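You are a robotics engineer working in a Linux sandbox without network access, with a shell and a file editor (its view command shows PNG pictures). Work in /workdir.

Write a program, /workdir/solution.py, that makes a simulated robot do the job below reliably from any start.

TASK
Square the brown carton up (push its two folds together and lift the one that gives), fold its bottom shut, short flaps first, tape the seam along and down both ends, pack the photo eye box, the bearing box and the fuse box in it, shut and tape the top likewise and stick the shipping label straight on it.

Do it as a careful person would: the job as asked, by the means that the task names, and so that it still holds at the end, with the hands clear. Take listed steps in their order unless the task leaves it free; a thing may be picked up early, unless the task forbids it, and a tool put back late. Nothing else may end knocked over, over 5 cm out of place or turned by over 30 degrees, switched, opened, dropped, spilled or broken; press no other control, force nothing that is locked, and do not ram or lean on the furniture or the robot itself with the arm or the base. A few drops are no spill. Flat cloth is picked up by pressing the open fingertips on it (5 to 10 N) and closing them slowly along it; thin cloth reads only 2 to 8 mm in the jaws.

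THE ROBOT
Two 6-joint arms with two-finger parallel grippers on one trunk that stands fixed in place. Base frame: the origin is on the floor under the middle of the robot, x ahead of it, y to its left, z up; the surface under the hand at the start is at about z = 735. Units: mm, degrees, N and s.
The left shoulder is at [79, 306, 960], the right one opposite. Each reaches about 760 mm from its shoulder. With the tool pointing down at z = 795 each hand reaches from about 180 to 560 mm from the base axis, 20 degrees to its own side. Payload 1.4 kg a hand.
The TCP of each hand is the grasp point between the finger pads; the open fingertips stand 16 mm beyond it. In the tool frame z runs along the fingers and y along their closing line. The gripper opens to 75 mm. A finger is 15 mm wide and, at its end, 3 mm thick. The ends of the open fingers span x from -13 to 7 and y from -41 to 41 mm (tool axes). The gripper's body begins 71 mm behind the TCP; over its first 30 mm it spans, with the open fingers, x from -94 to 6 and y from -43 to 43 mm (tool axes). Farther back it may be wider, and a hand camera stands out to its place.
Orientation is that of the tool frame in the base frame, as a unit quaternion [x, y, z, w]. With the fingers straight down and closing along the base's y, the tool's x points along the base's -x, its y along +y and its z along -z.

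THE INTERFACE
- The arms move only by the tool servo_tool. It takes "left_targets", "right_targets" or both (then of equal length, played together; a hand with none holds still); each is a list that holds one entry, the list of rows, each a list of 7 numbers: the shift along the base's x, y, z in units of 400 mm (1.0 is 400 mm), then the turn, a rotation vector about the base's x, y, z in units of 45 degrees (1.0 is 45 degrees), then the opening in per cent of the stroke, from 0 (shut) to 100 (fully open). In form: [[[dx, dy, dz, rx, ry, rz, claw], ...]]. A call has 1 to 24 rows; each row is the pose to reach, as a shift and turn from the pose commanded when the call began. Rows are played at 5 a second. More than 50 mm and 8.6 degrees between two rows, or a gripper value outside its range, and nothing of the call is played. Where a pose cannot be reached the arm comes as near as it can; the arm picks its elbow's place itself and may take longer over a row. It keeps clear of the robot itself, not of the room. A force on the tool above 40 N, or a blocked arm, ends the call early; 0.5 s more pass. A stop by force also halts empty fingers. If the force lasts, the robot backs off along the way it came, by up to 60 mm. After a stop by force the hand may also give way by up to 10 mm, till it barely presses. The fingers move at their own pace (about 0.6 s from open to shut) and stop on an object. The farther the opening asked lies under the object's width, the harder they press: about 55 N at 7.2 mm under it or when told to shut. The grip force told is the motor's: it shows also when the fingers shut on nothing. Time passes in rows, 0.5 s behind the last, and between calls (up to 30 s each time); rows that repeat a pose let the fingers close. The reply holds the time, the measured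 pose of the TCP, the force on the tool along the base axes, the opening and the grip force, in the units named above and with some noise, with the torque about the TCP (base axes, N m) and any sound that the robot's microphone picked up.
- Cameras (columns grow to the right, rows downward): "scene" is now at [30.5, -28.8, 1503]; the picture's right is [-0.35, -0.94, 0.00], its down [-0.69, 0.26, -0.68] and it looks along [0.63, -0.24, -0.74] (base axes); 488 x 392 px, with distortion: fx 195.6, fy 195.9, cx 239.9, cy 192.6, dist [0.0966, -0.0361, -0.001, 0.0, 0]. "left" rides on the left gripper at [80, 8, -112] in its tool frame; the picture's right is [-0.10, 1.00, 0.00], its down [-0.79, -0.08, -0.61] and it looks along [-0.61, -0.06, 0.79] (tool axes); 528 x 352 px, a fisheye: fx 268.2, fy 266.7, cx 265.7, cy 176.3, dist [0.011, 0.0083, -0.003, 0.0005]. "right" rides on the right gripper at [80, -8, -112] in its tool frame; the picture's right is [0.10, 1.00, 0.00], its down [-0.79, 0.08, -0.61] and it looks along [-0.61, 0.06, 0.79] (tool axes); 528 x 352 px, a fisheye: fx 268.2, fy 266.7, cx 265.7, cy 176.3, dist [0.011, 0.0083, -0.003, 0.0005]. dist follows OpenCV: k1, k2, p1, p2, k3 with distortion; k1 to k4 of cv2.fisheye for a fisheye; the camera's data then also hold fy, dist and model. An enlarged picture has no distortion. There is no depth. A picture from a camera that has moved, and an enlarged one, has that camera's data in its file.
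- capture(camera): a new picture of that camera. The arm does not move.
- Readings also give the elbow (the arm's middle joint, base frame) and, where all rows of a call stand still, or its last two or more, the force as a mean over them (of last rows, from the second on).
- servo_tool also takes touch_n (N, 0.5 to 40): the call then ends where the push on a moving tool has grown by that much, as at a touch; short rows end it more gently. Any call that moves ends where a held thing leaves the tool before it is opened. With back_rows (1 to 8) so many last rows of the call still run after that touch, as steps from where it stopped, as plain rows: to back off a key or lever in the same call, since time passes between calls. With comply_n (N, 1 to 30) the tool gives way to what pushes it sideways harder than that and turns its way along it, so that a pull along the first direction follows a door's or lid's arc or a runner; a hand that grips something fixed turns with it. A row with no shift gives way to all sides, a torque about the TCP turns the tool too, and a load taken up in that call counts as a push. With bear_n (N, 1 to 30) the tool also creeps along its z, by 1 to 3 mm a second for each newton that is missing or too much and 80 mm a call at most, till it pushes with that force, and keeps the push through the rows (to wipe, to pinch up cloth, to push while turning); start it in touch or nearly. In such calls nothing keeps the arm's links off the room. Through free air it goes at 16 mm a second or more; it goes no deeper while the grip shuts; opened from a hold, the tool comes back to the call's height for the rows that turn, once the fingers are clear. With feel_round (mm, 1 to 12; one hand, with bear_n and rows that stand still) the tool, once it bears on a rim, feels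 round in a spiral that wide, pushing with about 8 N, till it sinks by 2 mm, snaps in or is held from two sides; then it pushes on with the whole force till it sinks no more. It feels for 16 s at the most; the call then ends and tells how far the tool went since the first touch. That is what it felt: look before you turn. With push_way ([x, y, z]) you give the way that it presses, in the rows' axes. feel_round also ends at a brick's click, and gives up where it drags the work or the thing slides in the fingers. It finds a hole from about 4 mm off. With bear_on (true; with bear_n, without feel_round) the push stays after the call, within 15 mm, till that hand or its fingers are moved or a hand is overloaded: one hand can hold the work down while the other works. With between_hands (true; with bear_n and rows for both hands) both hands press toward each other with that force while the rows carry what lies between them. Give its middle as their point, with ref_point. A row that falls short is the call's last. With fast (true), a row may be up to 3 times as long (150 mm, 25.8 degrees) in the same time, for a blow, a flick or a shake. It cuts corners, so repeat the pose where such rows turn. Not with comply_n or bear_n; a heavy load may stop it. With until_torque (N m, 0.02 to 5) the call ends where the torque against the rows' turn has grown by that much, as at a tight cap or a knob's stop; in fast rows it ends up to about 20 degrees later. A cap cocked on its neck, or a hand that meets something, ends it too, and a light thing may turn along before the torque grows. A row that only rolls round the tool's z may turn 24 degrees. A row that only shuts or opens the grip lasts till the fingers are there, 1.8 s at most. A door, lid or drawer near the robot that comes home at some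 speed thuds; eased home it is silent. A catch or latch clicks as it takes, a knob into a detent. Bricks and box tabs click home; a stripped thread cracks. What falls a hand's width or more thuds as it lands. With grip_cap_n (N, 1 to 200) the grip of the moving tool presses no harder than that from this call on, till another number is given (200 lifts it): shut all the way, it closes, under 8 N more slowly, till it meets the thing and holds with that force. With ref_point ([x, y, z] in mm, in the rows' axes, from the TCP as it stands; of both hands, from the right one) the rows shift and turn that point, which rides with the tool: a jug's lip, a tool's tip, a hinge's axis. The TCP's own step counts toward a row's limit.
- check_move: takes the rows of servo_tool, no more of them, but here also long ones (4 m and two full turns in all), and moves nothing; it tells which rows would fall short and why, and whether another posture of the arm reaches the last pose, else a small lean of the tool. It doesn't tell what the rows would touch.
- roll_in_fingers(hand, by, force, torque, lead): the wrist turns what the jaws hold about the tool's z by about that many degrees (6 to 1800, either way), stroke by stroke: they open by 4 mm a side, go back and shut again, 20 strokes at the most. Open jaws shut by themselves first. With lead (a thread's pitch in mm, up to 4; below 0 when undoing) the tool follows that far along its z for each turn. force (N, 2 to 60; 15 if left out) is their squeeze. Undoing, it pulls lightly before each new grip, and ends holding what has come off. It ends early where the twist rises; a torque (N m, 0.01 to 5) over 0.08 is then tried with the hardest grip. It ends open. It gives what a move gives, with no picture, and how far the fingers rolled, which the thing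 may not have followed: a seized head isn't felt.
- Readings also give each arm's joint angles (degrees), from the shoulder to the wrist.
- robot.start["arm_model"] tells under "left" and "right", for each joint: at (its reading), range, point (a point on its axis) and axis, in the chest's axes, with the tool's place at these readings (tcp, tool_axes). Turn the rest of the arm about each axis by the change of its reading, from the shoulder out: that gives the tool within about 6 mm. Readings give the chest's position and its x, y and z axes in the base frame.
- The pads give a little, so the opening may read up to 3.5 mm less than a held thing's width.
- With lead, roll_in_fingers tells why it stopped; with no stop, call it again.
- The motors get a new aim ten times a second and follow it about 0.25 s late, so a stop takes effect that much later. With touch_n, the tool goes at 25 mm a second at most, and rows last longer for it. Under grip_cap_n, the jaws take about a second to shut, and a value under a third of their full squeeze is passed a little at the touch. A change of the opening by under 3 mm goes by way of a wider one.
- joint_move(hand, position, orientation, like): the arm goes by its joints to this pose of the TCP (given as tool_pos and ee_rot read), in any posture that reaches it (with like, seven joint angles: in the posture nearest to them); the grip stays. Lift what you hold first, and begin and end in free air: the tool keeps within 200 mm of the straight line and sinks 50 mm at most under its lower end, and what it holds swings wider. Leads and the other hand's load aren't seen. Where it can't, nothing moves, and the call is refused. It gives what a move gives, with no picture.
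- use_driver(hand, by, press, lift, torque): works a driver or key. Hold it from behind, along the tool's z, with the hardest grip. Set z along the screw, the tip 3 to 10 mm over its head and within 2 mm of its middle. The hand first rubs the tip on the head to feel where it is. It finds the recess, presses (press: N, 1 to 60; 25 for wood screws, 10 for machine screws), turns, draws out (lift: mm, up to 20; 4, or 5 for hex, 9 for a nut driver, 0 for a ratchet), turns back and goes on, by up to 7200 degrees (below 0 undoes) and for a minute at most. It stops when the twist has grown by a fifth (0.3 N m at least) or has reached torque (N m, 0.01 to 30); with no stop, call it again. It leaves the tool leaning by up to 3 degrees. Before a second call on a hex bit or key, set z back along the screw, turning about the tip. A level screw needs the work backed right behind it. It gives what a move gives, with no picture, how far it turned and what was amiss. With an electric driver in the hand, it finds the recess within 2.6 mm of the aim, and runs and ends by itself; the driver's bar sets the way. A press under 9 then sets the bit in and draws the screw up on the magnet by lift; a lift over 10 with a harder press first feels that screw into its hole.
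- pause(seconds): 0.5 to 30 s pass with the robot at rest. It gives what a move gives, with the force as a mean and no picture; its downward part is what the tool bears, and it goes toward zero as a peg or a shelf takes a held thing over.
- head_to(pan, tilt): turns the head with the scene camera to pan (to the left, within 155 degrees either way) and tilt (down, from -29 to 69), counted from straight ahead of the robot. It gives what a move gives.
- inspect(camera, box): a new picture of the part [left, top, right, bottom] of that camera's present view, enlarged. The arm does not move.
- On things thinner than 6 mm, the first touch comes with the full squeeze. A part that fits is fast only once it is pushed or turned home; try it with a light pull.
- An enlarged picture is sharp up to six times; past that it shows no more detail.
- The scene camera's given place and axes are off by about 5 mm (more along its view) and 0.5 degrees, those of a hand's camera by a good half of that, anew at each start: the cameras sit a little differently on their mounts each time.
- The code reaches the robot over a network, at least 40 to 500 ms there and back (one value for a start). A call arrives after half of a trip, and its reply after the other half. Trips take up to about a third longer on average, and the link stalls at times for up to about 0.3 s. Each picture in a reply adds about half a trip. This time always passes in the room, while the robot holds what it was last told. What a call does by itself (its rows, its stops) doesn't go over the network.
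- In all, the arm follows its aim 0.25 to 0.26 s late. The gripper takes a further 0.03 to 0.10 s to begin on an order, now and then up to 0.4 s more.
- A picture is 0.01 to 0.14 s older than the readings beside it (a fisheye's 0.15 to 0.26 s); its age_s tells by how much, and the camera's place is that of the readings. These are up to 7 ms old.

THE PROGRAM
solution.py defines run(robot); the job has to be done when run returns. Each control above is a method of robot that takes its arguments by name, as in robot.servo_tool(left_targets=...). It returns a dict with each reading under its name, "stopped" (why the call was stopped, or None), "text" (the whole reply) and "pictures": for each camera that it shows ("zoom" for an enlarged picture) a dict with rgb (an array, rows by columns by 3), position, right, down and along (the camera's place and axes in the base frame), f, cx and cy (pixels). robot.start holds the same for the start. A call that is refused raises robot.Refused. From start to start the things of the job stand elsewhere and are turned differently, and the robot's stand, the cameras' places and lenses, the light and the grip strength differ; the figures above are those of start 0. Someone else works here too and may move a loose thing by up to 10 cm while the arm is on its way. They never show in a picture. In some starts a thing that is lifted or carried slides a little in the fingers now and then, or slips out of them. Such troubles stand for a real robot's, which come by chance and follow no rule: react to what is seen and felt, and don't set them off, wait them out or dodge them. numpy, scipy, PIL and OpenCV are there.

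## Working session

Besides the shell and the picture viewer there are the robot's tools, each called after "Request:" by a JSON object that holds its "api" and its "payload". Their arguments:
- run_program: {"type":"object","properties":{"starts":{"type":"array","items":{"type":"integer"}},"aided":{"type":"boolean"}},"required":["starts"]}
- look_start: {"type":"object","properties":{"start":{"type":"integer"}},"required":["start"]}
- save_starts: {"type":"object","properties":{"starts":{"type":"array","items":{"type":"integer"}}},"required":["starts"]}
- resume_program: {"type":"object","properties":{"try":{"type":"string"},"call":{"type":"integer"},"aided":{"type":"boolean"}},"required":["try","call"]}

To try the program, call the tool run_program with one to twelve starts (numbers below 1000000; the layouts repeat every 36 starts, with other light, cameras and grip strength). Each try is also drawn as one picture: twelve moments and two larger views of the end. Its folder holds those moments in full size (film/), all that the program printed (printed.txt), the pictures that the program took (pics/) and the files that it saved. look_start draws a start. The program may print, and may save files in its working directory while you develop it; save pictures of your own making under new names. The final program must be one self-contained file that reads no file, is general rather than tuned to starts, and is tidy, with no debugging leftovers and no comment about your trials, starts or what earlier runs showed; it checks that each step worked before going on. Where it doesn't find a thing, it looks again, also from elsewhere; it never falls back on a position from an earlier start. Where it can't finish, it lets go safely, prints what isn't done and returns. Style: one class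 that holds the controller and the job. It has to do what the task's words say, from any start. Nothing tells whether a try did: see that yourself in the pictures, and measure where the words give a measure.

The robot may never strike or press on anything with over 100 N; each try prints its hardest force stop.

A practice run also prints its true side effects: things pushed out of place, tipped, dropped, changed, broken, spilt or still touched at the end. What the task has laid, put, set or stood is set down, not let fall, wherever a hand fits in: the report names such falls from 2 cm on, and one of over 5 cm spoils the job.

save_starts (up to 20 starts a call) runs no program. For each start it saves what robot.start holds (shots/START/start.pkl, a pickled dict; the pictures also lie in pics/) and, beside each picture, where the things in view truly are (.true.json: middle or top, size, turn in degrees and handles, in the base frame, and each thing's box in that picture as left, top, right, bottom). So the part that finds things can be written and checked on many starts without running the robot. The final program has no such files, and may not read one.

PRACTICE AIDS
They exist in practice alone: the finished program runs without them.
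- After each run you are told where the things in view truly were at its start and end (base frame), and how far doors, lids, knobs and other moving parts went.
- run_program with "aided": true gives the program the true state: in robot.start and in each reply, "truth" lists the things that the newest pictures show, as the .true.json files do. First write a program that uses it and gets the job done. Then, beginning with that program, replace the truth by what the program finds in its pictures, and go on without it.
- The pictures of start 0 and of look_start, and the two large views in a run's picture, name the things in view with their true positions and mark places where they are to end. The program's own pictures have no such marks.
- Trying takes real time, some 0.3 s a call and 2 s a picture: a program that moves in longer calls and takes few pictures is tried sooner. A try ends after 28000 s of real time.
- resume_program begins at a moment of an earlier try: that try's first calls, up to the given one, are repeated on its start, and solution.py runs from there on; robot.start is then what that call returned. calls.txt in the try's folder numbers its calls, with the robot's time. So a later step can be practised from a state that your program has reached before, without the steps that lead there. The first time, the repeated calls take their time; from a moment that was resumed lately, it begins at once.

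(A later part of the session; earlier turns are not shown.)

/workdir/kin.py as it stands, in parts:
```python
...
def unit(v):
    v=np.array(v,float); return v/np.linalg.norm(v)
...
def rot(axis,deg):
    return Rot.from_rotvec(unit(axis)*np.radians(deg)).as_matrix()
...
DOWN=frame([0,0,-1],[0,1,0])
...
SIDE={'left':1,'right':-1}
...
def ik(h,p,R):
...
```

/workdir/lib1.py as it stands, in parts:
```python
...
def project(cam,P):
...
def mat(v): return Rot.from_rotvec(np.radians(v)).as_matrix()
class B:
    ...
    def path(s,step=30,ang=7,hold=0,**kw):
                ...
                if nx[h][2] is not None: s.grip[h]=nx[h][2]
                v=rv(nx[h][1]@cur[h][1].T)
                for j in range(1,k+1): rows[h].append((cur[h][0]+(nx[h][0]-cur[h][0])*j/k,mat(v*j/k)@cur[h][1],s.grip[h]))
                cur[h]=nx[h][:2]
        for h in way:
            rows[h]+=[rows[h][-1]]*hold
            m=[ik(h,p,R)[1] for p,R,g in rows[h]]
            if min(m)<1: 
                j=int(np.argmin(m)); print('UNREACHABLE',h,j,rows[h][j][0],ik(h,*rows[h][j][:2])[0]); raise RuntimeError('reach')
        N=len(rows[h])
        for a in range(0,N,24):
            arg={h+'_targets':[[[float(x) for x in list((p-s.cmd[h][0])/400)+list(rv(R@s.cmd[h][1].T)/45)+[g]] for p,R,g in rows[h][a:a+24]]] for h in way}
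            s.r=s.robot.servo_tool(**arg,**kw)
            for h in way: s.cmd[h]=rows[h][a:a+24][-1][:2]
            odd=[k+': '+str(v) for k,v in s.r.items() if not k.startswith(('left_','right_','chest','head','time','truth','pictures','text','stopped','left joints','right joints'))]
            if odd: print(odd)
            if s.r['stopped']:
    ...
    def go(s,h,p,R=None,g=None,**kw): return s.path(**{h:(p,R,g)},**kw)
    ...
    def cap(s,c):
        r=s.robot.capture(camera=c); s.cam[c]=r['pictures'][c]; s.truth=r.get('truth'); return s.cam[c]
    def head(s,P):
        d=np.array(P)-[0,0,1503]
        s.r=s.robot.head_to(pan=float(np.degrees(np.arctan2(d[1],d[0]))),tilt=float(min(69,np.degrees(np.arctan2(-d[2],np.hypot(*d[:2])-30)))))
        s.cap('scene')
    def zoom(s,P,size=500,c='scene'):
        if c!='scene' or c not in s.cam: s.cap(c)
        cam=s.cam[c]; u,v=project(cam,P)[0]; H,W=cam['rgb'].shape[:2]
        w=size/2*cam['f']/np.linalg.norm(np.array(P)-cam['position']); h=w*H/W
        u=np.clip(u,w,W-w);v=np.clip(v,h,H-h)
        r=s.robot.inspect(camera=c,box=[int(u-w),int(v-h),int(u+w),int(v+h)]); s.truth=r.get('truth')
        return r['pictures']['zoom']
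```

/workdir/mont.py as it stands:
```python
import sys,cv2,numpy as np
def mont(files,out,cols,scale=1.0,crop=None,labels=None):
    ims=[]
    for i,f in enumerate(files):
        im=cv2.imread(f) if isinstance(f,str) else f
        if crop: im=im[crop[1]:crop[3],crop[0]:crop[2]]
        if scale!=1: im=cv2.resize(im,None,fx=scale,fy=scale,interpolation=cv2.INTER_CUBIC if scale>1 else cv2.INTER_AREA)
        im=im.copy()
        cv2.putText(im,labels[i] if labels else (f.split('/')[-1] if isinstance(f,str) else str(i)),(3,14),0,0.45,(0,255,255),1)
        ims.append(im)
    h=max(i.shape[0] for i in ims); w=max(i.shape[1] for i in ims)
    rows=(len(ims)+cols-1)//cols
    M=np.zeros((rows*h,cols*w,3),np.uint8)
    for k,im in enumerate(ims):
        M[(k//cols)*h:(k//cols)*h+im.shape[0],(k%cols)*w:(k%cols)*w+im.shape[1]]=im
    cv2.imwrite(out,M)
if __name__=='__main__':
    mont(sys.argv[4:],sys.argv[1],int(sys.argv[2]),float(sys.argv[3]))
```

Request:
{"api": "run_program", "payload": {"starts": [0], "aided": true}}

```text
start 0: the program ran to its end; ended at 17 s after 18 calls; force stops 0; side effects: none; picture: runs/007_start0/film.png
truly, at the start (base frame, mm): brown carton middle [459.0, -256.0, 737.0], turned -82.0 degrees; photo eye box middle [545.0, 32.0, 754.0], turned -91.0 degrees; brown carton inside top [415.0, -262.0, 813.0], turned -82.0 degrees; bearing box middle [413.0, -49.0, 750.0], turned 57.0 degrees; fuse box middle [400.0, 49.0, 748.0], turned 165.0 degrees; shipping label middle [682.0, -18.0, 810.0], turned -58.0 degrees; brown carton front bottom flap middle [371.0, -268.0, 737.0], turned to 0.0 degrees (shut 90.0, open 0.0); brown carton back bottom flap middle [392.0, -416.0, 746.0], turned to 0.0 degrees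 (shut 90.0, open 0.0); brown carton left bottom flap middle [370.0, -233.0, 743.0], turned to 0.0 degrees (shut 90.0, open 0.0); brown carton back wall middle [480.0, -404.0, 746.0], turned to 178.0 degrees (shut 90.0, open 0.0); brown carton left wall middle [455.0, -221.0, 743.0], turned to 2.0 degrees (shut 90.0, open 0.0); brown carton front top flap middle [547.0, -244.0, 737.0], turned to 0.0 degrees (shut 90.0, open 0.0); brown carton back top flap middle [568.0, -392.0, 746.0], turned to 0.0 degrees (shut 90.0, open 0.0); brown carton left top flap middle [539.0, -209.0, 743.0], turned to 0.0 degrees (shut 90.0, open 0.0); red tape gun middle [474.0, -583.0, 764.0], turned 12.0 degrees
truly, at the end (base frame, mm): brown carton middle [459.0, -256.0, 737.0], turned -82.0 degrees; photo eye box middle [545.0, 32.0, 754.0], turned -91.0 degrees; brown carton inside top [415.0, -262.0, 813.0], turned -82.0 degrees; bearing box middle [413.0, -49.0, 750.0], turned 57.0 degrees; fuse box middle [400.0, 49.0, 748.0], turned 165.0 degrees; shipping label middle [682.0, -18.0, 810.0], turned -58.0 degrees; brown carton left wall middle [455.0, -221.0, 743.0], turned to 2.0 degrees (shut 90.0, open 0.0); brown carton left bottom flap middle [370.0, -233.0, 743.0], turned to 0.0 degrees (shut 90.0, open 0.0); brown carton front bottom flap middle [371.0, -268.0, 737.0], turned to 0.0 degrees (shut 90.0, open 0.0); brown carton left top flap middle [539.0, -209.0, 743.0], turned to 0.0 degrees (shut 90.0, open 0.0); brown carton front top flap middle [547.0, -244.0, 737.0], turned to 0.0 degrees (shut 90.0, open 0.0); brown carton back wall middle [480.0, -404.0, 746.0], turned to 178.0 degrees (shut 90.0, open 0.0); brown carton back bottom flap middle [392.0, -416.0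, 746.0], turned to 0.0 degrees (shut 90.0, open 0.0); label feeder middle [704.0, -4.0, 772.0], turned -58.0 degrees; brown carton back top flap middle [568.0, -392.0, 746.0], turned to 0.0 degrees (shut 90.0, open 0.0)
truly, parts that move: brown carton front bottom flap turns from 90 (shut) to 0 (open) degrees: 0 at the start, 0 to 0 on the way, 0 at the end; brown carton back bottom flap turns from 90 (shut) to 0 (open) degrees: 0 at the start, 0 to 0 on the way, 0 at the end; brown carton left bottom flap turns from 90 (shut) to 0 (open) degrees: 0 at the start, 0 to 0 on the way, 0 at the end; brown carton back wall turns from 90 (shut) to 0 (open) degrees: 178 at the start, 178 to 178 on the way, 178 at the end; brown carton left wall turns from 90 (shut) to 0 (open) degrees: 2 at the start, 2 to 2 on the way, 2 at the end; brown carton front top flap turns from 90 (shut) to 0 (open) degrees: 0 at the start, 0 to 0 on the way, 0 at the end; brown carton back top flap turns from 90 (shut) to 0 (open) degrees: 0 at the start, 0 to 0 on the way, 0 at the end; brown carton left top flap turns from 90 (shut) to 0 (open) degrees: 0 at the start, 0 to 0 on the way, 0 at the end
2s r [ 399.6 -499.8  930. ] err [-0.4  0.2  0. ] [-0.3 -0.3 -0. ] F [2.8, -0.4, 0.7] w 75.0
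4s r [ 489.1 -587.1  878. ] err [-0.9  2.9 -2. ] [0.3 0.5 0.2] F [7.2, -6.2, 0.8] w 75.0
6s r [ 617.7 -560.4  840. ] err [-2.3 -0.4  0. ] [ 0.3  0.2 -0.1] F [-6.6, 1.3, 0.0] w 75.0
7s r [ 483.1 -560.8  851.8] err [ 3.1 -0.8  1.8] [-0.3 -0.3  0.2] F [-4.9, 2.6, 0.1] w 75.0
11s r [ 399.4 -401.5  927.1] err [-0.6 -1.5 -2.9] [-0.   0.5 -0.5] F [2.8, -2.5, 0.7] w 75.0
13s r [ 560.5 -301.2  932.7] err [ 0.5 -1.2  2.7] [ 0.1 -0.3  0. ] F [5.3, -1.2, 1.8] w 75.0
15s r [399.  -99.5 930.6] err [-1.   0.5  0.6] [ 0.1 -0.5 -0.2] F [-5.2, -2.6, -0.8] w 75.0
```

```bash
cd /workdir; cat > last.sh <<'E'
#!/bin/bash
# montage of the zooms of the newest run: last.sh cols scale [glob]
d=$(ls -d runs/* | sort -t/ -k2 -n | tail -1); python3 mont.py v/m.png ${1:-3} ${2:-1} $(ls $d/pics/${3:-*zoom}.png); echo $d
E
chmod +x last.sh; ./last.sh 3 1.25
```

```text
runs/007_start0
```

View /workdir/v/m.png

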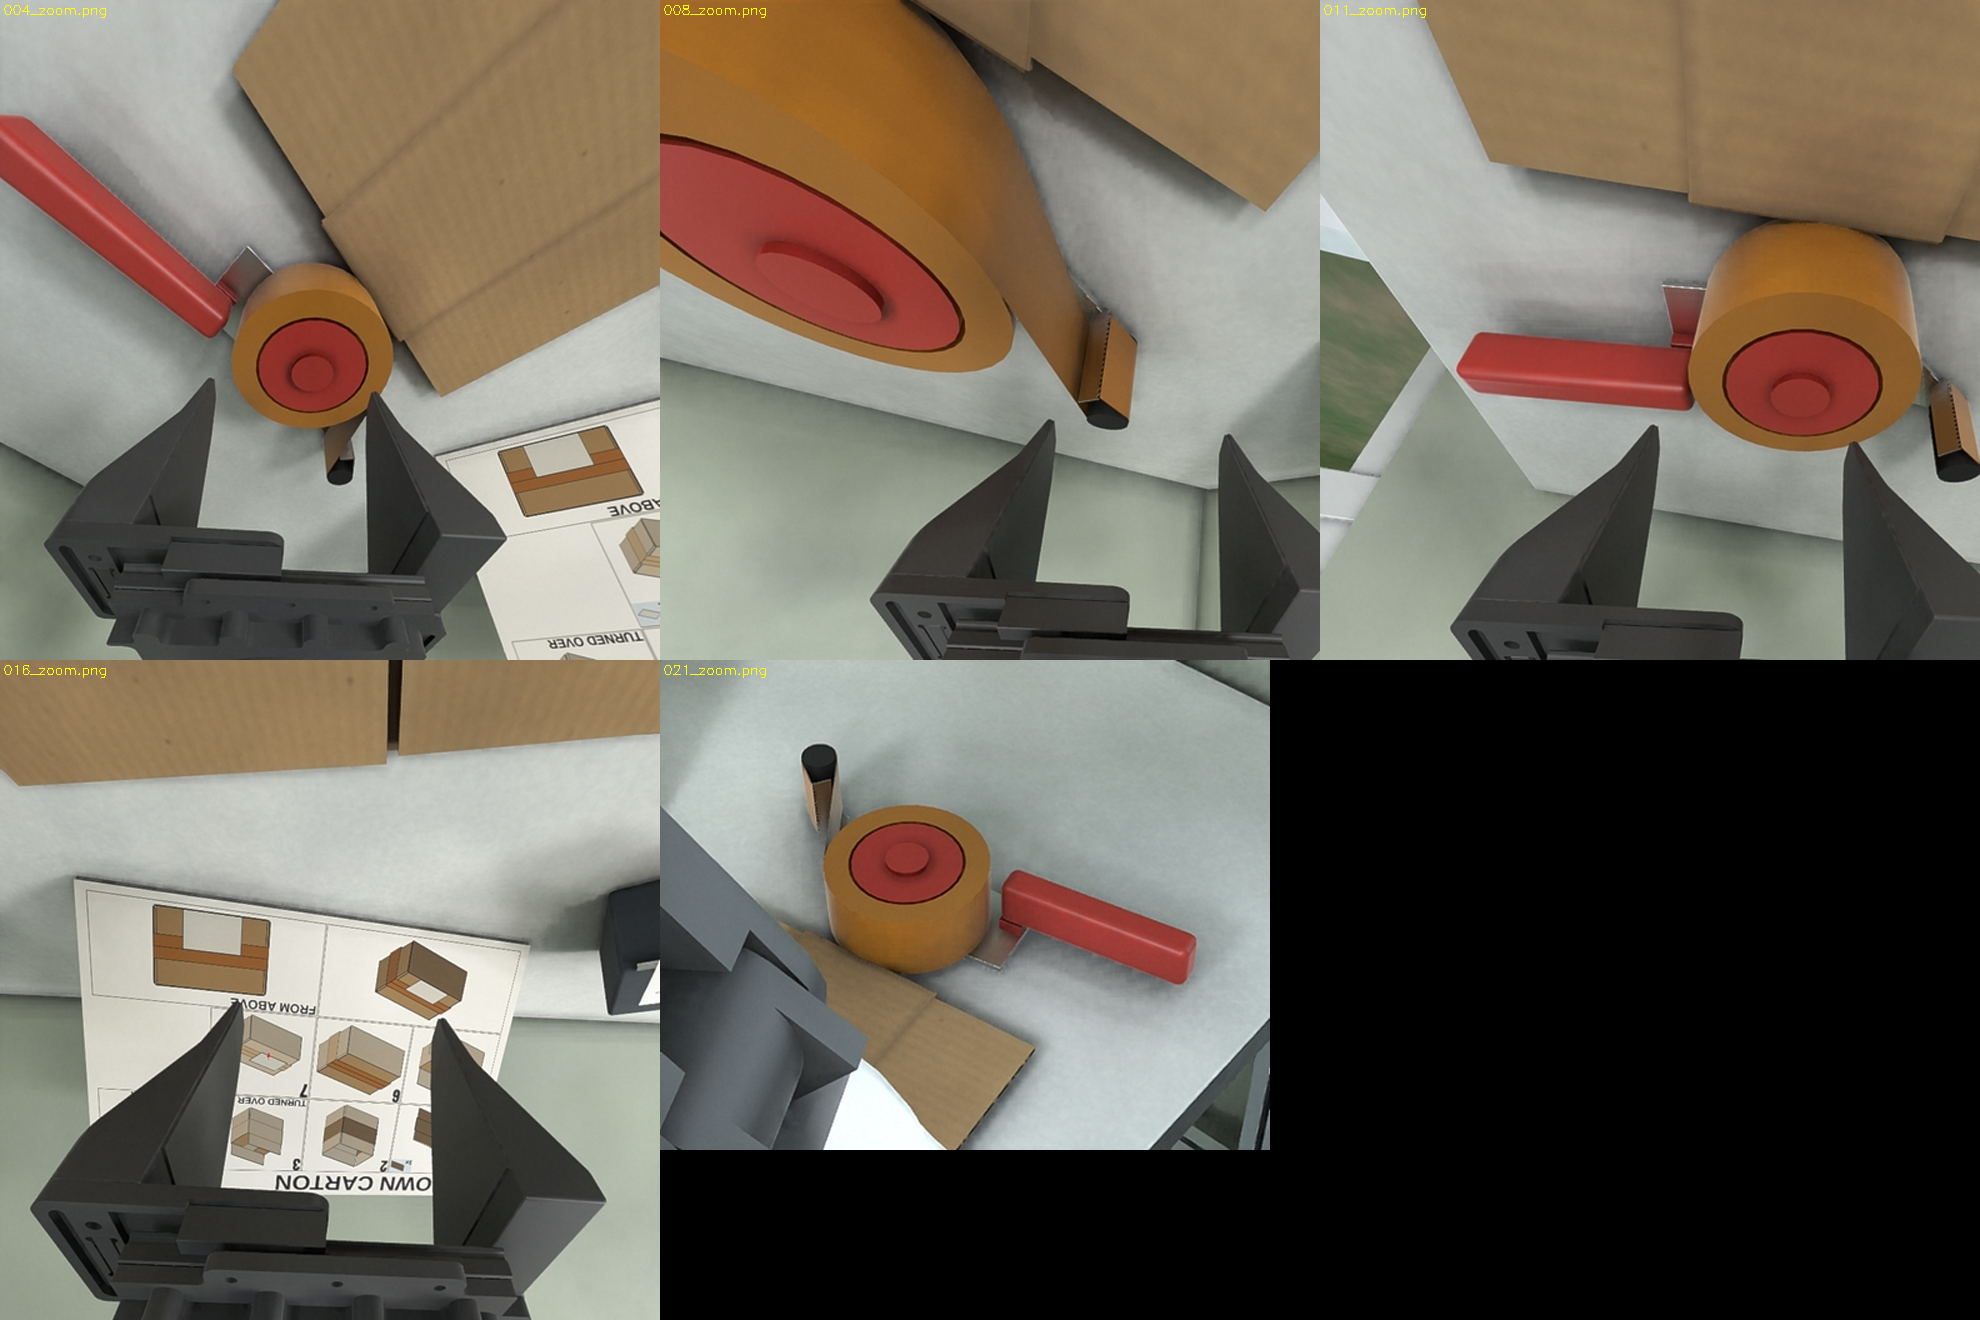

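```bash
cd /workdir; cat kin.py lib1.py > L.py; cat > tb.py <<'E'
from L import *
import json,itertools
from scipy.optimize import least_squares
def corners(t):
    s=np.array(t['size'])/2
    return np.array([t['centre']+rot(Z,t['yaw'])@(s*np.array(g)) for g in itertools.product((-1,1),repeat=3)])
NAMES=('photo eye box','bearing box','fuse box','shipping label','label feeder','red tape gun')
def res(cam,things,x):
    R=mat(x[3:]); c=dict(cam,position=np.array(cam['position'])+x[:3],right=R@cam['right'],down=R@cam['down'],along=R@cam['along'])
    o=[]
    for t in things:
        if t['name'] in NAMES and 'box' in t:
            uv=project(c,corners(t)); o+=list(np.r_[uv.min(0),uv.max(0)]-t['box'])
    return np.array(o)
if __name__=='__main__':
  for s in (0,1,2,3,8,10):
    for c in('scene','left','right'):
        cam=json.load(open(f'shots/{s}/pics/000_{c}.json')); th=json.load(open(f'shots/{s}/pics/000_{c}.true.json'))['things']
        r0=res(cam,th,np.zeros(6))
        if len(r0)<12: continue
        f=least_squares(lambda x:np.r_[res(cam,th,x),x[:3]/10],np.zeros(6),loss='soft_l1')
        print(s,c,f.x,r0[:12],f.fun[:12])
E
python3 tb.py
```

```text
0 scene [-5.9  6.2 14.1 -0.5  0.7 -0.4] [0.9 1.1 1.3 2.6 1.1 1.9 1.9 1.4 1.4 1.8 0.9 2.7] [-0.1 -0.4 -0.1  0.7 -0.2 -0.   0.2 -1.   0.6 -0.4 -0.3  0. ]
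0 left [22.7 -1.5  1.8 -1.3  2.6  3.6] [13.2 11.3 11.3  8.4  8.5 19.3  8.2 15.9  6.4 17.7  6.  13. ] [ 0.7 -0.1 -0.4 -0.1  1.1  1.  -0.6 -0.2  0.2  0.5 -2.1 -1.6]
0 right [ 2.4 35.9 23.4 -1.9  4.4 -3.4] [ 2.7 -4.6  1.9 -6.3  9.  -1.3  8.  -2.7  9.6  2.7  7.3 -1. ] [ 0.7 -0.   1.2 -2.5 -1.4  0.6 -0.9 -0.4  3.1  1.8  0.5 -0.9]
1 scene [-7.3 -0.9  2.4 -0.1 -0.3  0.8] [-0.2  0.8 -0.9  0.8 -0.7 -0.4 -0.8  0.7 -0.9  0.2 -0.6  0.2] [ 0.3  0.2 -0.3  0.   0.7 -1.2  0.3 -0.4  0.2  0.6  0.3  0.5]
1 left [ 1.2 -0.1 -3.2  1.3  1.5  4.4] [ 15.6  -7.6  11.   -8.1   7.3 -13.6  16.5   1.2  19.9  -9.5  30.9 -11.2] [ 0.6 -0.3 -0.1  0.8 -8.   0.   0.1 13.9 -0.3 -0.5 10.5 -2.6]
1 right [-12.6  -0.9 -16.    1.7  -2.7  -0.8] [12.  14.4 -4.3 -2.6  1.9  6.7  2.2  3.5 -2.6  3.7  1.2  5.6] [11.2  9.7 -3.6 -5.9  0.2  0.7  0.9 -2.2 -4.2  0.1 -0.5  0.4]
2 scene [-7.  -1.8  4.5 -0.2 -0.2  0.3] [ 0.2  0.1  0.4  0.4  0.3  0.1  0.6  1.1 -0.4  1.  -0.1  0.7] [ 0.1 -0.5  0.3 -0.4  0.1 -0.3  0.1  0.5 -0.1  0.2 -0.  -0.2]
2 left [-16.9   4.1  -9.2  -0.9  -4.3  -1.2] [-3.3  6.7 -0.3  7.7 -5.4  4.7 -3.   6.5 -2.9  8.3 -4.6  5.7] [-0.8  0.4  2.5  0.6 -1.3 -0.5  0.2 -0.   0.5  1.7 -1.  -0.9]
2 right [-20.4  -4.    1.2  -0.7  -5.2   3.5] [10.5  1.1 10.   2.4 -9.2  2.6  9.8 16.6  9.1 -1.8 10.2 -1.2] [ -0.1   0.4   0.3  -2.6 -15.7  -3.8   0.5   7.2   0.2   2.   -1.    0.1]
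3 scene [-2.5  0.4  5.2 -1.   0.8  0.1] [3.6 2.1 4.4 2.2 4.2 1.8 3.8 2.1 0.5 1.4 3.8 3.1] [-0.5  0.1  0.2 -0.1  0.3 -0.2 -0.1  0.1 -3.2 -0.7  0.2  0.8]
3 left [-5.1  2.3  0.1  1.9  0.  -2.2] [  8.6  -7.    6.  -11.1   2.1  -7.8   4.6  -5.2   0.8  -4.3  -0.1  -5.8] [ 1.6  0.1 -0.9 -0.3 -0.7  0.3  0.4  2.   1.  -0.5  0.3 -0.6]
3 right [-20.7  17.9 -10.3   0.7  -5.7  -3.4] [ 6.9 19.4 -0.5 19.9  4.1 21.7  1.6 18.3 -1.1 20.1 -0.  21.1] [ 2.  -0.5 -2.7 -0.2  0.6  1.9 -0.3 -0.7 -0.9  0.3  0.   0.6]
8 scene [-3.   3.8  6.8 -0.1 -0.2 -0.1] [-1.  -1.4 -0.3 -0.3 -0.8 -0.7 -1.3 -0.8 -1.4 -1.2 -0.9 -0.3] [ 0.1 -0.9  0.4 -0.   0.7  0.1 -0.2 -0.2 -0.5 -0.4 -0.1  0.3]
8 left [-9.5 -2.5 -7.5  2.  -4.9  0.6] [23.9 20.6  0.1 -0.8  9.8 11.6  9.9 10.3 12.1 10.9  8.1  7.5] [  7.3  12.8 -13.1  -7.6  -0.2  -0.1  -0.4  -1.6   0.1   2.   -2.7  -0.8]
8 right [ 2.8  3.8  5.5 -1.9 -0.8 -1. ] [  6.3  18.2 -18.   -4.2  -7.8   7.1  -8.8   3.9  -5.1   5.   -9.2   3.6] [ 13.8  12.4 -10.6  -9.7   0.8   3.   -0.    0.4   2.9  -0.3  -1.2  -1.1]
10 scene [-1.7  0.1  3.8 -0.3 -0.1  0.3] [-0.7  0.   0.9  0.8  0.3 -1.1  0.5 -0.1  0.3 -3.7  0.7 -0. ] [-0.8  0.1  0.6  0.7 -0.3 -0.7 -0.2  0.   0.1 -3.5  0.5  0.2]
10 left [-2.1  0.8 -6.   0.6 -2.1  2. ] [ 5.7  5.3  4.3 -0.3  8.9 10.2  1.4  6.4  9.1  5.   7.3  5.4] [ 0.7  0.9 -0.4 -2.5  0.5  1.2 -5.7 -1.5  0.6  0.6  0.1  0.6]
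10 right [-14.8   1.7 -13.2   2.8  -2.2   1.2] [15.   3.3 13.4  0.  13.1  3.4  9.6 -2.3 12.4  1.  13.8  1.6] [ 2.5  3.3  0.3 -0.6  0.   3.7 -3.2 -0.9 -1.6  0.1  0.1 -0. ]
```

```bash
cd /workdir; cat > t.py <<'E'
def run(robot):
    b=B(robot); b.quiet=True
    T={t['name']:t for t in robot.start['truth']}; c=T['brown carton']
    C=np.array(c['centre'])+75*rot(Z,c['yaw'])[:,0]
    park={'left':([200,480,960],rot(Z,50)@DOWN),'right':([200,-480,960],rot(Z,-50)@DOWN)}
    b.path(**park)
    b.head(C); log=[dict(c=c,scene=b.zoom(C,520))]
    rng=np.random.default_rng(1)
    for h in SIDE:
        n=0
        while n<26:
            R=rot(Z,rng.uniform(-70,70)-SIDE[h]*30)@rot(Y,-rng.uniform(-5,45))@rot(X,rng.uniform(-35,35))@DOWN
            if rng.random()<.3: R=R@rot(Z,rng.uniform(-60,60))
            cam=C+rng.normal(0,25,3)-R@unit([-.3,0,.95])*rng.uniform(280,400)
            p=cam-R@[80,0,-112]
            if p[2]<860 or p[0]>600 or ik(h,p,R)[1]<6 or R[2,2]>-.55: continue
            try: b.go(h,p,R,hold=2)
            except RuntimeError: continue
            if n%4==3:
                d=rng.normal(0,12,3); b.cap(h); log.append(dict(h=h,r={k:v for k,v in b.r.items() if k.startswith(h)},cam=b.cam[h],cmd=b.cmd[h]))
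                try: b.path(**{h:[(p+d,mat(rng.normal(0,3,3))@R),(p,R)]},hold=2)
                except RuntimeError: pass
            b.cap(h); n+=1
            log.append(dict(h=h,r={k:v for k,v in b.r.items() if k.startswith(h)},cam=b.cam[h],cmd=b.cmd[h]))
        try: b.path(**{h:park[h]})
        except RuntimeError: b.path(**{h:[(b.cmd[h][0]*[.8,1,0]+[0,0,950],rot(Y,-15)@DOWN),park[h]]})
    pickle.dump(log,open('log.pkl','wb'))
E
cat kin.py lib1.py t.py | sed "s/print('UNREACHABLE'/s.quiet or print('UNREACHABLE'/" > solution.py; python3 dry.py 28 2>&1 | tail -3;  python3 dry.py 10 2>&1 | tail -3
```

```text
(no output)
```

Request:
{"api": "run_program", "payload": {"starts": [28,10], "aided": true}}

```text
start 28: the program ran to its end; ended at 173 s after 134 calls; force stops 0; side effects: none; picture: runs/008_start28/film.png
truly, at the start (base frame, mm): brown carton middle [411.0, -125.0, 737.0], turned -90.0 degrees; photo eye box middle [493.0, 99.0, 754.0], turned -95.0 degrees; brown carton inside top [366.0, -125.0, 813.0], turned -90.0 degrees; bearing box middle [540.0, 239.0, 750.0], turned 59.0 degrees; fuse box middle [364.0, 247.0, 748.0], turned 115.0 degrees; shipping label middle [586.0, 125.0, 810.0], turned -90.0 degrees; brown carton left bottom flap middle [326.0, -90.0, 743.0], turned to 0.0 degrees (shut 90.0, open 0.0); brown carton front bottom flap middle [322.0, -125.0, 737.0], turned to 0.0 degrees (shut 90.0, open 0.0); brown carton left wall middle [411.0, -90.0, 743.0], turned to 2.0 degrees (shut 90.0, open 0.0); brown carton back bottom flap middle [322.0, -275.0, 746.0], turned to 0.0 degrees (shut 90.0, open 0.0); brown carton left top flap middle [496.0, -90.0, 743.0], turned to 0.0 degrees (shut 90.0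, open 0.0); brown carton back wall middle [411.0, -275.0, 746.0], turned to 178.0 degrees (shut 90.0, open 0.0); brown carton front top flap middle [500.0, -125.0, 737.0], turned to 0.0 degrees (shut 90.0, open 0.0); brown carton back top flap middle [500.0, -275.0, 746.0], turned to 0.0 degrees (shut 90.0, open 0.0); label feeder middle [612.0, 125.0, 772.0], turned -90.0 degrees
truly, at the end (base frame, mm): brown carton middle [411.0, -125.0, 737.0], turned -90.0 degrees; photo eye box middle [493.0, 99.0, 754.0], turned -95.0 degrees; brown carton inside top [366.0, -125.0, 813.0], turned -90.0 degrees; bearing box middle [540.0, 239.0, 750.0], turned 59.0 degrees; fuse box middle [364.0, 247.0, 748.0], turned 115.0 degrees; shipping label middle [586.0, 125.0, 810.0], turned -90.0 degrees; brown carton back bottom flap middle [322.0, -275.0, 746.0], turned to 0.0 degrees (shut 90.0, open 0.0); brown carton right bottom flap middle [326.0, -310.0, 739.0], turned to -0.0 degrees (shut 90.0, open 0.0); brown carton back wall middle [411.0, -275.0, 746.0], turned to 178.0 degrees (shut 90.0, open 0.0); brown carton front bottom flap middle [322.0, -125.0, 737.0], turned to 0.0 degrees (shut 90.0, open 0.0); brown carton left bottom flap middle [326.0, -90.0, 743.0], turned to 0.0 degrees (shut 90.0, open 0.0); brown carton left wall middle [411.0, -90.0, 743.0], turned to 2.0 degrees (shut 90.0, open 0.0); brown carton back top flap middle [500.0, -275.0, 746.0], turned to 0.0 degrees (shut 90.0, open 0.0); brown carton front top flap middle [500.0, -125.0, 737.0], turned to 0.0 degrees (shut 90.0, open 0.0); brown carton left top flap middle [496.0, -90.0, 743.0], turned to 0.0 degrees (shut 90.0, open 0.0); red tape gun middle [440.0, -536.0, 764.0], turned 10.0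 degrees
truly, parts that move: brown carton left bottom flap turns from 90 (shut) to 0 (open) degrees: 0 at the start, 0 to 0 on the way, 0 at the end; brown carton front bottom flap turns from 90 (shut) to 0 (open) degrees: 0 at the start, 0 to 0 on the way, 0 at the end; brown carton left wall turns from 90 (shut) to 0 (open) degrees: 2 at the start, 2 to 2 on the way, 2 at the end; brown carton back bottom flap turns from 90 (shut) to 0 (open) degrees: 0 at the start, 0 to 0 on the way, 0 at the end; brown carton left top flap turns from 90 (shut) to 0 (open) degrees: 0 at the start, 0 to 0 on the way, 0 at the end; brown carton back wall turns from 90 (shut) to 0 (open) degrees: 178 at the start, 178 to 178 on the way, 178 at the end; brown carton front top flap turns from 90 (shut) to 0 (open) degrees: 0 at the start, 0 to 0 on the way, 0 at the end; brown carton back top flap turns from 90 (shut) to 0 (open) degrees: 0 at the start, 0 to 0 on the way, 0 at the end
['left hand out of reach, approached as far as the arm can: row 13 (row 13: the arm would meet the other arm; short by 5.0 mm and 5.0 degrees)']
["right hand out of reach, approached as far as the arm can: row 3 (row 3: the arm would meet the robot's body; short by 8.0 mm and 2.0 degrees)"]

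start 10: the program ran to its end; ended at 198 s after 134 calls; force stops 0; side effects: none; picture: runs/008_start10/film.png
truly, at the start (base frame, mm): brown carton middle [426.0, -90.0, 737.0], turned -82.0 degrees; photo eye box middle [330.0, 256.0, 754.0], turned -130.0 degrees; brown carton inside top [381.0, -96.0, 813.0], turned -82.0 degrees; bearing box middle [286.0, 29.0, 750.0], turned -159.0 degrees; fuse box middle [439.0, 183.0, 748.0], turned 178.0 degrees; shipping label middle [601.0, 21.0, 810.0], turned -74.0 degrees; brown carton front bottom flap middle [338.0, -102.0, 737.0], turned to 0.0 degrees (shut 90.0, open 0.0); brown carton left bottom flap middle [337.0, -67.0, 743.0], turned to 0.0 degrees (shut 90.0, open 0.0); brown carton back bottom flap middle [358.0, -251.0, 746.0], turned to 0.0 degrees (shut 90.0, open 0.0); brown carton left wall middle [421.0, -55.0, 743.0], turned to 2.0 degrees (shut 90.0, open 0.0); brown carton back wall middle [446.0, -239.0, 746.0], turned to 178.0 degrees (shut 90.0, open 0.0); brown carton left top flap middle [505.0, -44.0, 743.0], turned to 0.0 degrees (shut 90.0, open 0.0); brown carton front top flap middle [514.0, -78.0, 737.0], turned to 0.0 degrees (shut 90.0, open 0.0); brown carton back top flap middle [534.0, -227.0, 746.0], turned to 0.0 degrees (shut 90.0, open 0.0); label feeder middle [626.0, 28.0, 772.0], turned -74.0 degrees
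truly, at the end (base frame, mm): brown carton middle [426.0, -90.0, 737.0], turned -82.0 degrees; photo eye box middle [330.0, 256.0, 754.0], turned -130.0 degrees; brown carton inside top [381.0, -96.0, 813.0], turned -82.0 degrees; bearing box middle [286.0, 29.0, 750.0], turned -159.0 degrees; fuse box middle [439.0, 183.0, 748.0], turned 178.0 degrees; shipping label middle [601.0, 21.0, 810.0], turned -74.0 degrees; brown carton right bottom flap middle [366.0, -285.0, 739.0], turned to -0.0 degrees (shut 90.0, open 0.0); brown carton back bottom flap middle [358.0, -251.0, 746.0], turned to 0.0 degrees (shut 90.0, open 0.0); red tape gun middle [511.0, -544.0, 764.0], turned -8.0 degrees; brown carton back wall middle [446.0, -239.0, 746.0], turned to 178.0 degrees (shut 90.0, open 0.0)
truly, parts that move: brown carton front bottom flap turns from 90 (shut) to 0 (open) degrees: 0 at the start, 0 to 0 on the way, 0 at the end; brown carton left bottom flap turns from 90 (shut) to 0 (open) degrees: 0 at the start, 0 to 0 on the way, 0 at the end; brown carton back bottom flap turns from 90 (shut) to 0 (open) degrees: 0 at the start, 0 to 0 on the way, 0 at the end; brown carton left wall turns from 90 (shut) to 0 (open) degrees: 2 at the start, 2 to 2 on the way, 2 at the end; brown carton back wall turns from 90 (shut) to 0 (open) degrees: 178 at the start, 178 to 178 on the way, 178 at the end; brown carton left top flap turns from 90 (shut) to 0 (open) degrees: 0 at the start, 0 to 0 on the way, 0 at the end; brown carton front top flap turns from 90 (shut) to 0 (open) degrees: 0 at the start, 0 to 0 on the way, 0 at the end; brown carton back top flap turns from 90 (shut) to 0 (open) degrees: 0 at the start, 0 to 0 on the way, 0 at the end
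["right hand out of reach, approached as far as the arm can: row 11 (row 11: the arm would meet the robot's body; short by 2.0 mm and 3.0 degrees)"]
['right hand out of reach, approached as far as the arm can: row 19 (row 19: joint 6 at its end (1 is at the shoulder); short by 6.0 mm and 7.0 degrees)']
["right hand out of reach, approached as far as the arm can: row 14 (row 14: the arm would meet the robot's body; short by 10.0 mm and 4.0 degrees)"]
["right hand out of reach, approached as far as the arm can: row 1 (row 1: the arm would meet the robot's body; short by 22.0 mm and 6.0 degrees)"]
['right hand out of reach, approached as far as the arm can: row 13 (row 13: joint 6 at its end (1 is at the shoulder); short by 6.0 mm and 2.0 degrees)']
```

```bash
cd /workdir; ls runs/008* runs/009*
```

```text
runs/008_start10:
calls.txt
film
film.png
log.pkl
pics
printed.txt
solution.py

runs/008_start28:
calls.txt
film
film.png
log.pkl
pics
printed.txt
solution.pyls: cannot access 'runs/009*': No such file or directory
```

```bash
cd /workdir; cat > a1.py <<'E'
from L import *
log=pickle.load(open('runs/008_start28/log.pkl','rb'))
c=log[0]['c'];cam=log[0]['scene'];R=rot(Z,c['yaw'])
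s=3
u,v=np.meshgrid(np.arange(-130,280,1/s),np.arange(145,-145,-1/s))
P=np.array(c['centre'])*[1,1,0]+np.stack([u,v,0*u+747],-1).reshape(-1,3)@R.T
uv=project(cam,P).reshape(*u.shape,2).astype(np.float32)
im=cv2.remap(cam['rgb'],uv[...,0],uv[...,1],cv2.INTER_CUBIC)[...,::-1].copy()
for x in(-110,40,260): cv2.line(im,((x+130)*s,0),((x+130)*s,30),(0,0,255),1)
for y in(-125,-50,50,125): cv2.line(im,(0,(145-y)*s),(30,(145-y)*s),(0,0,255),1)
cv2.imwrite('v/a.png',im)
from mont import mont
mont([l['cam']['rgb'][...,::-1] for l in log[1::3]],'v/m.png',6,.55)
E
python3 a1.py
```

```text
(no output)
```

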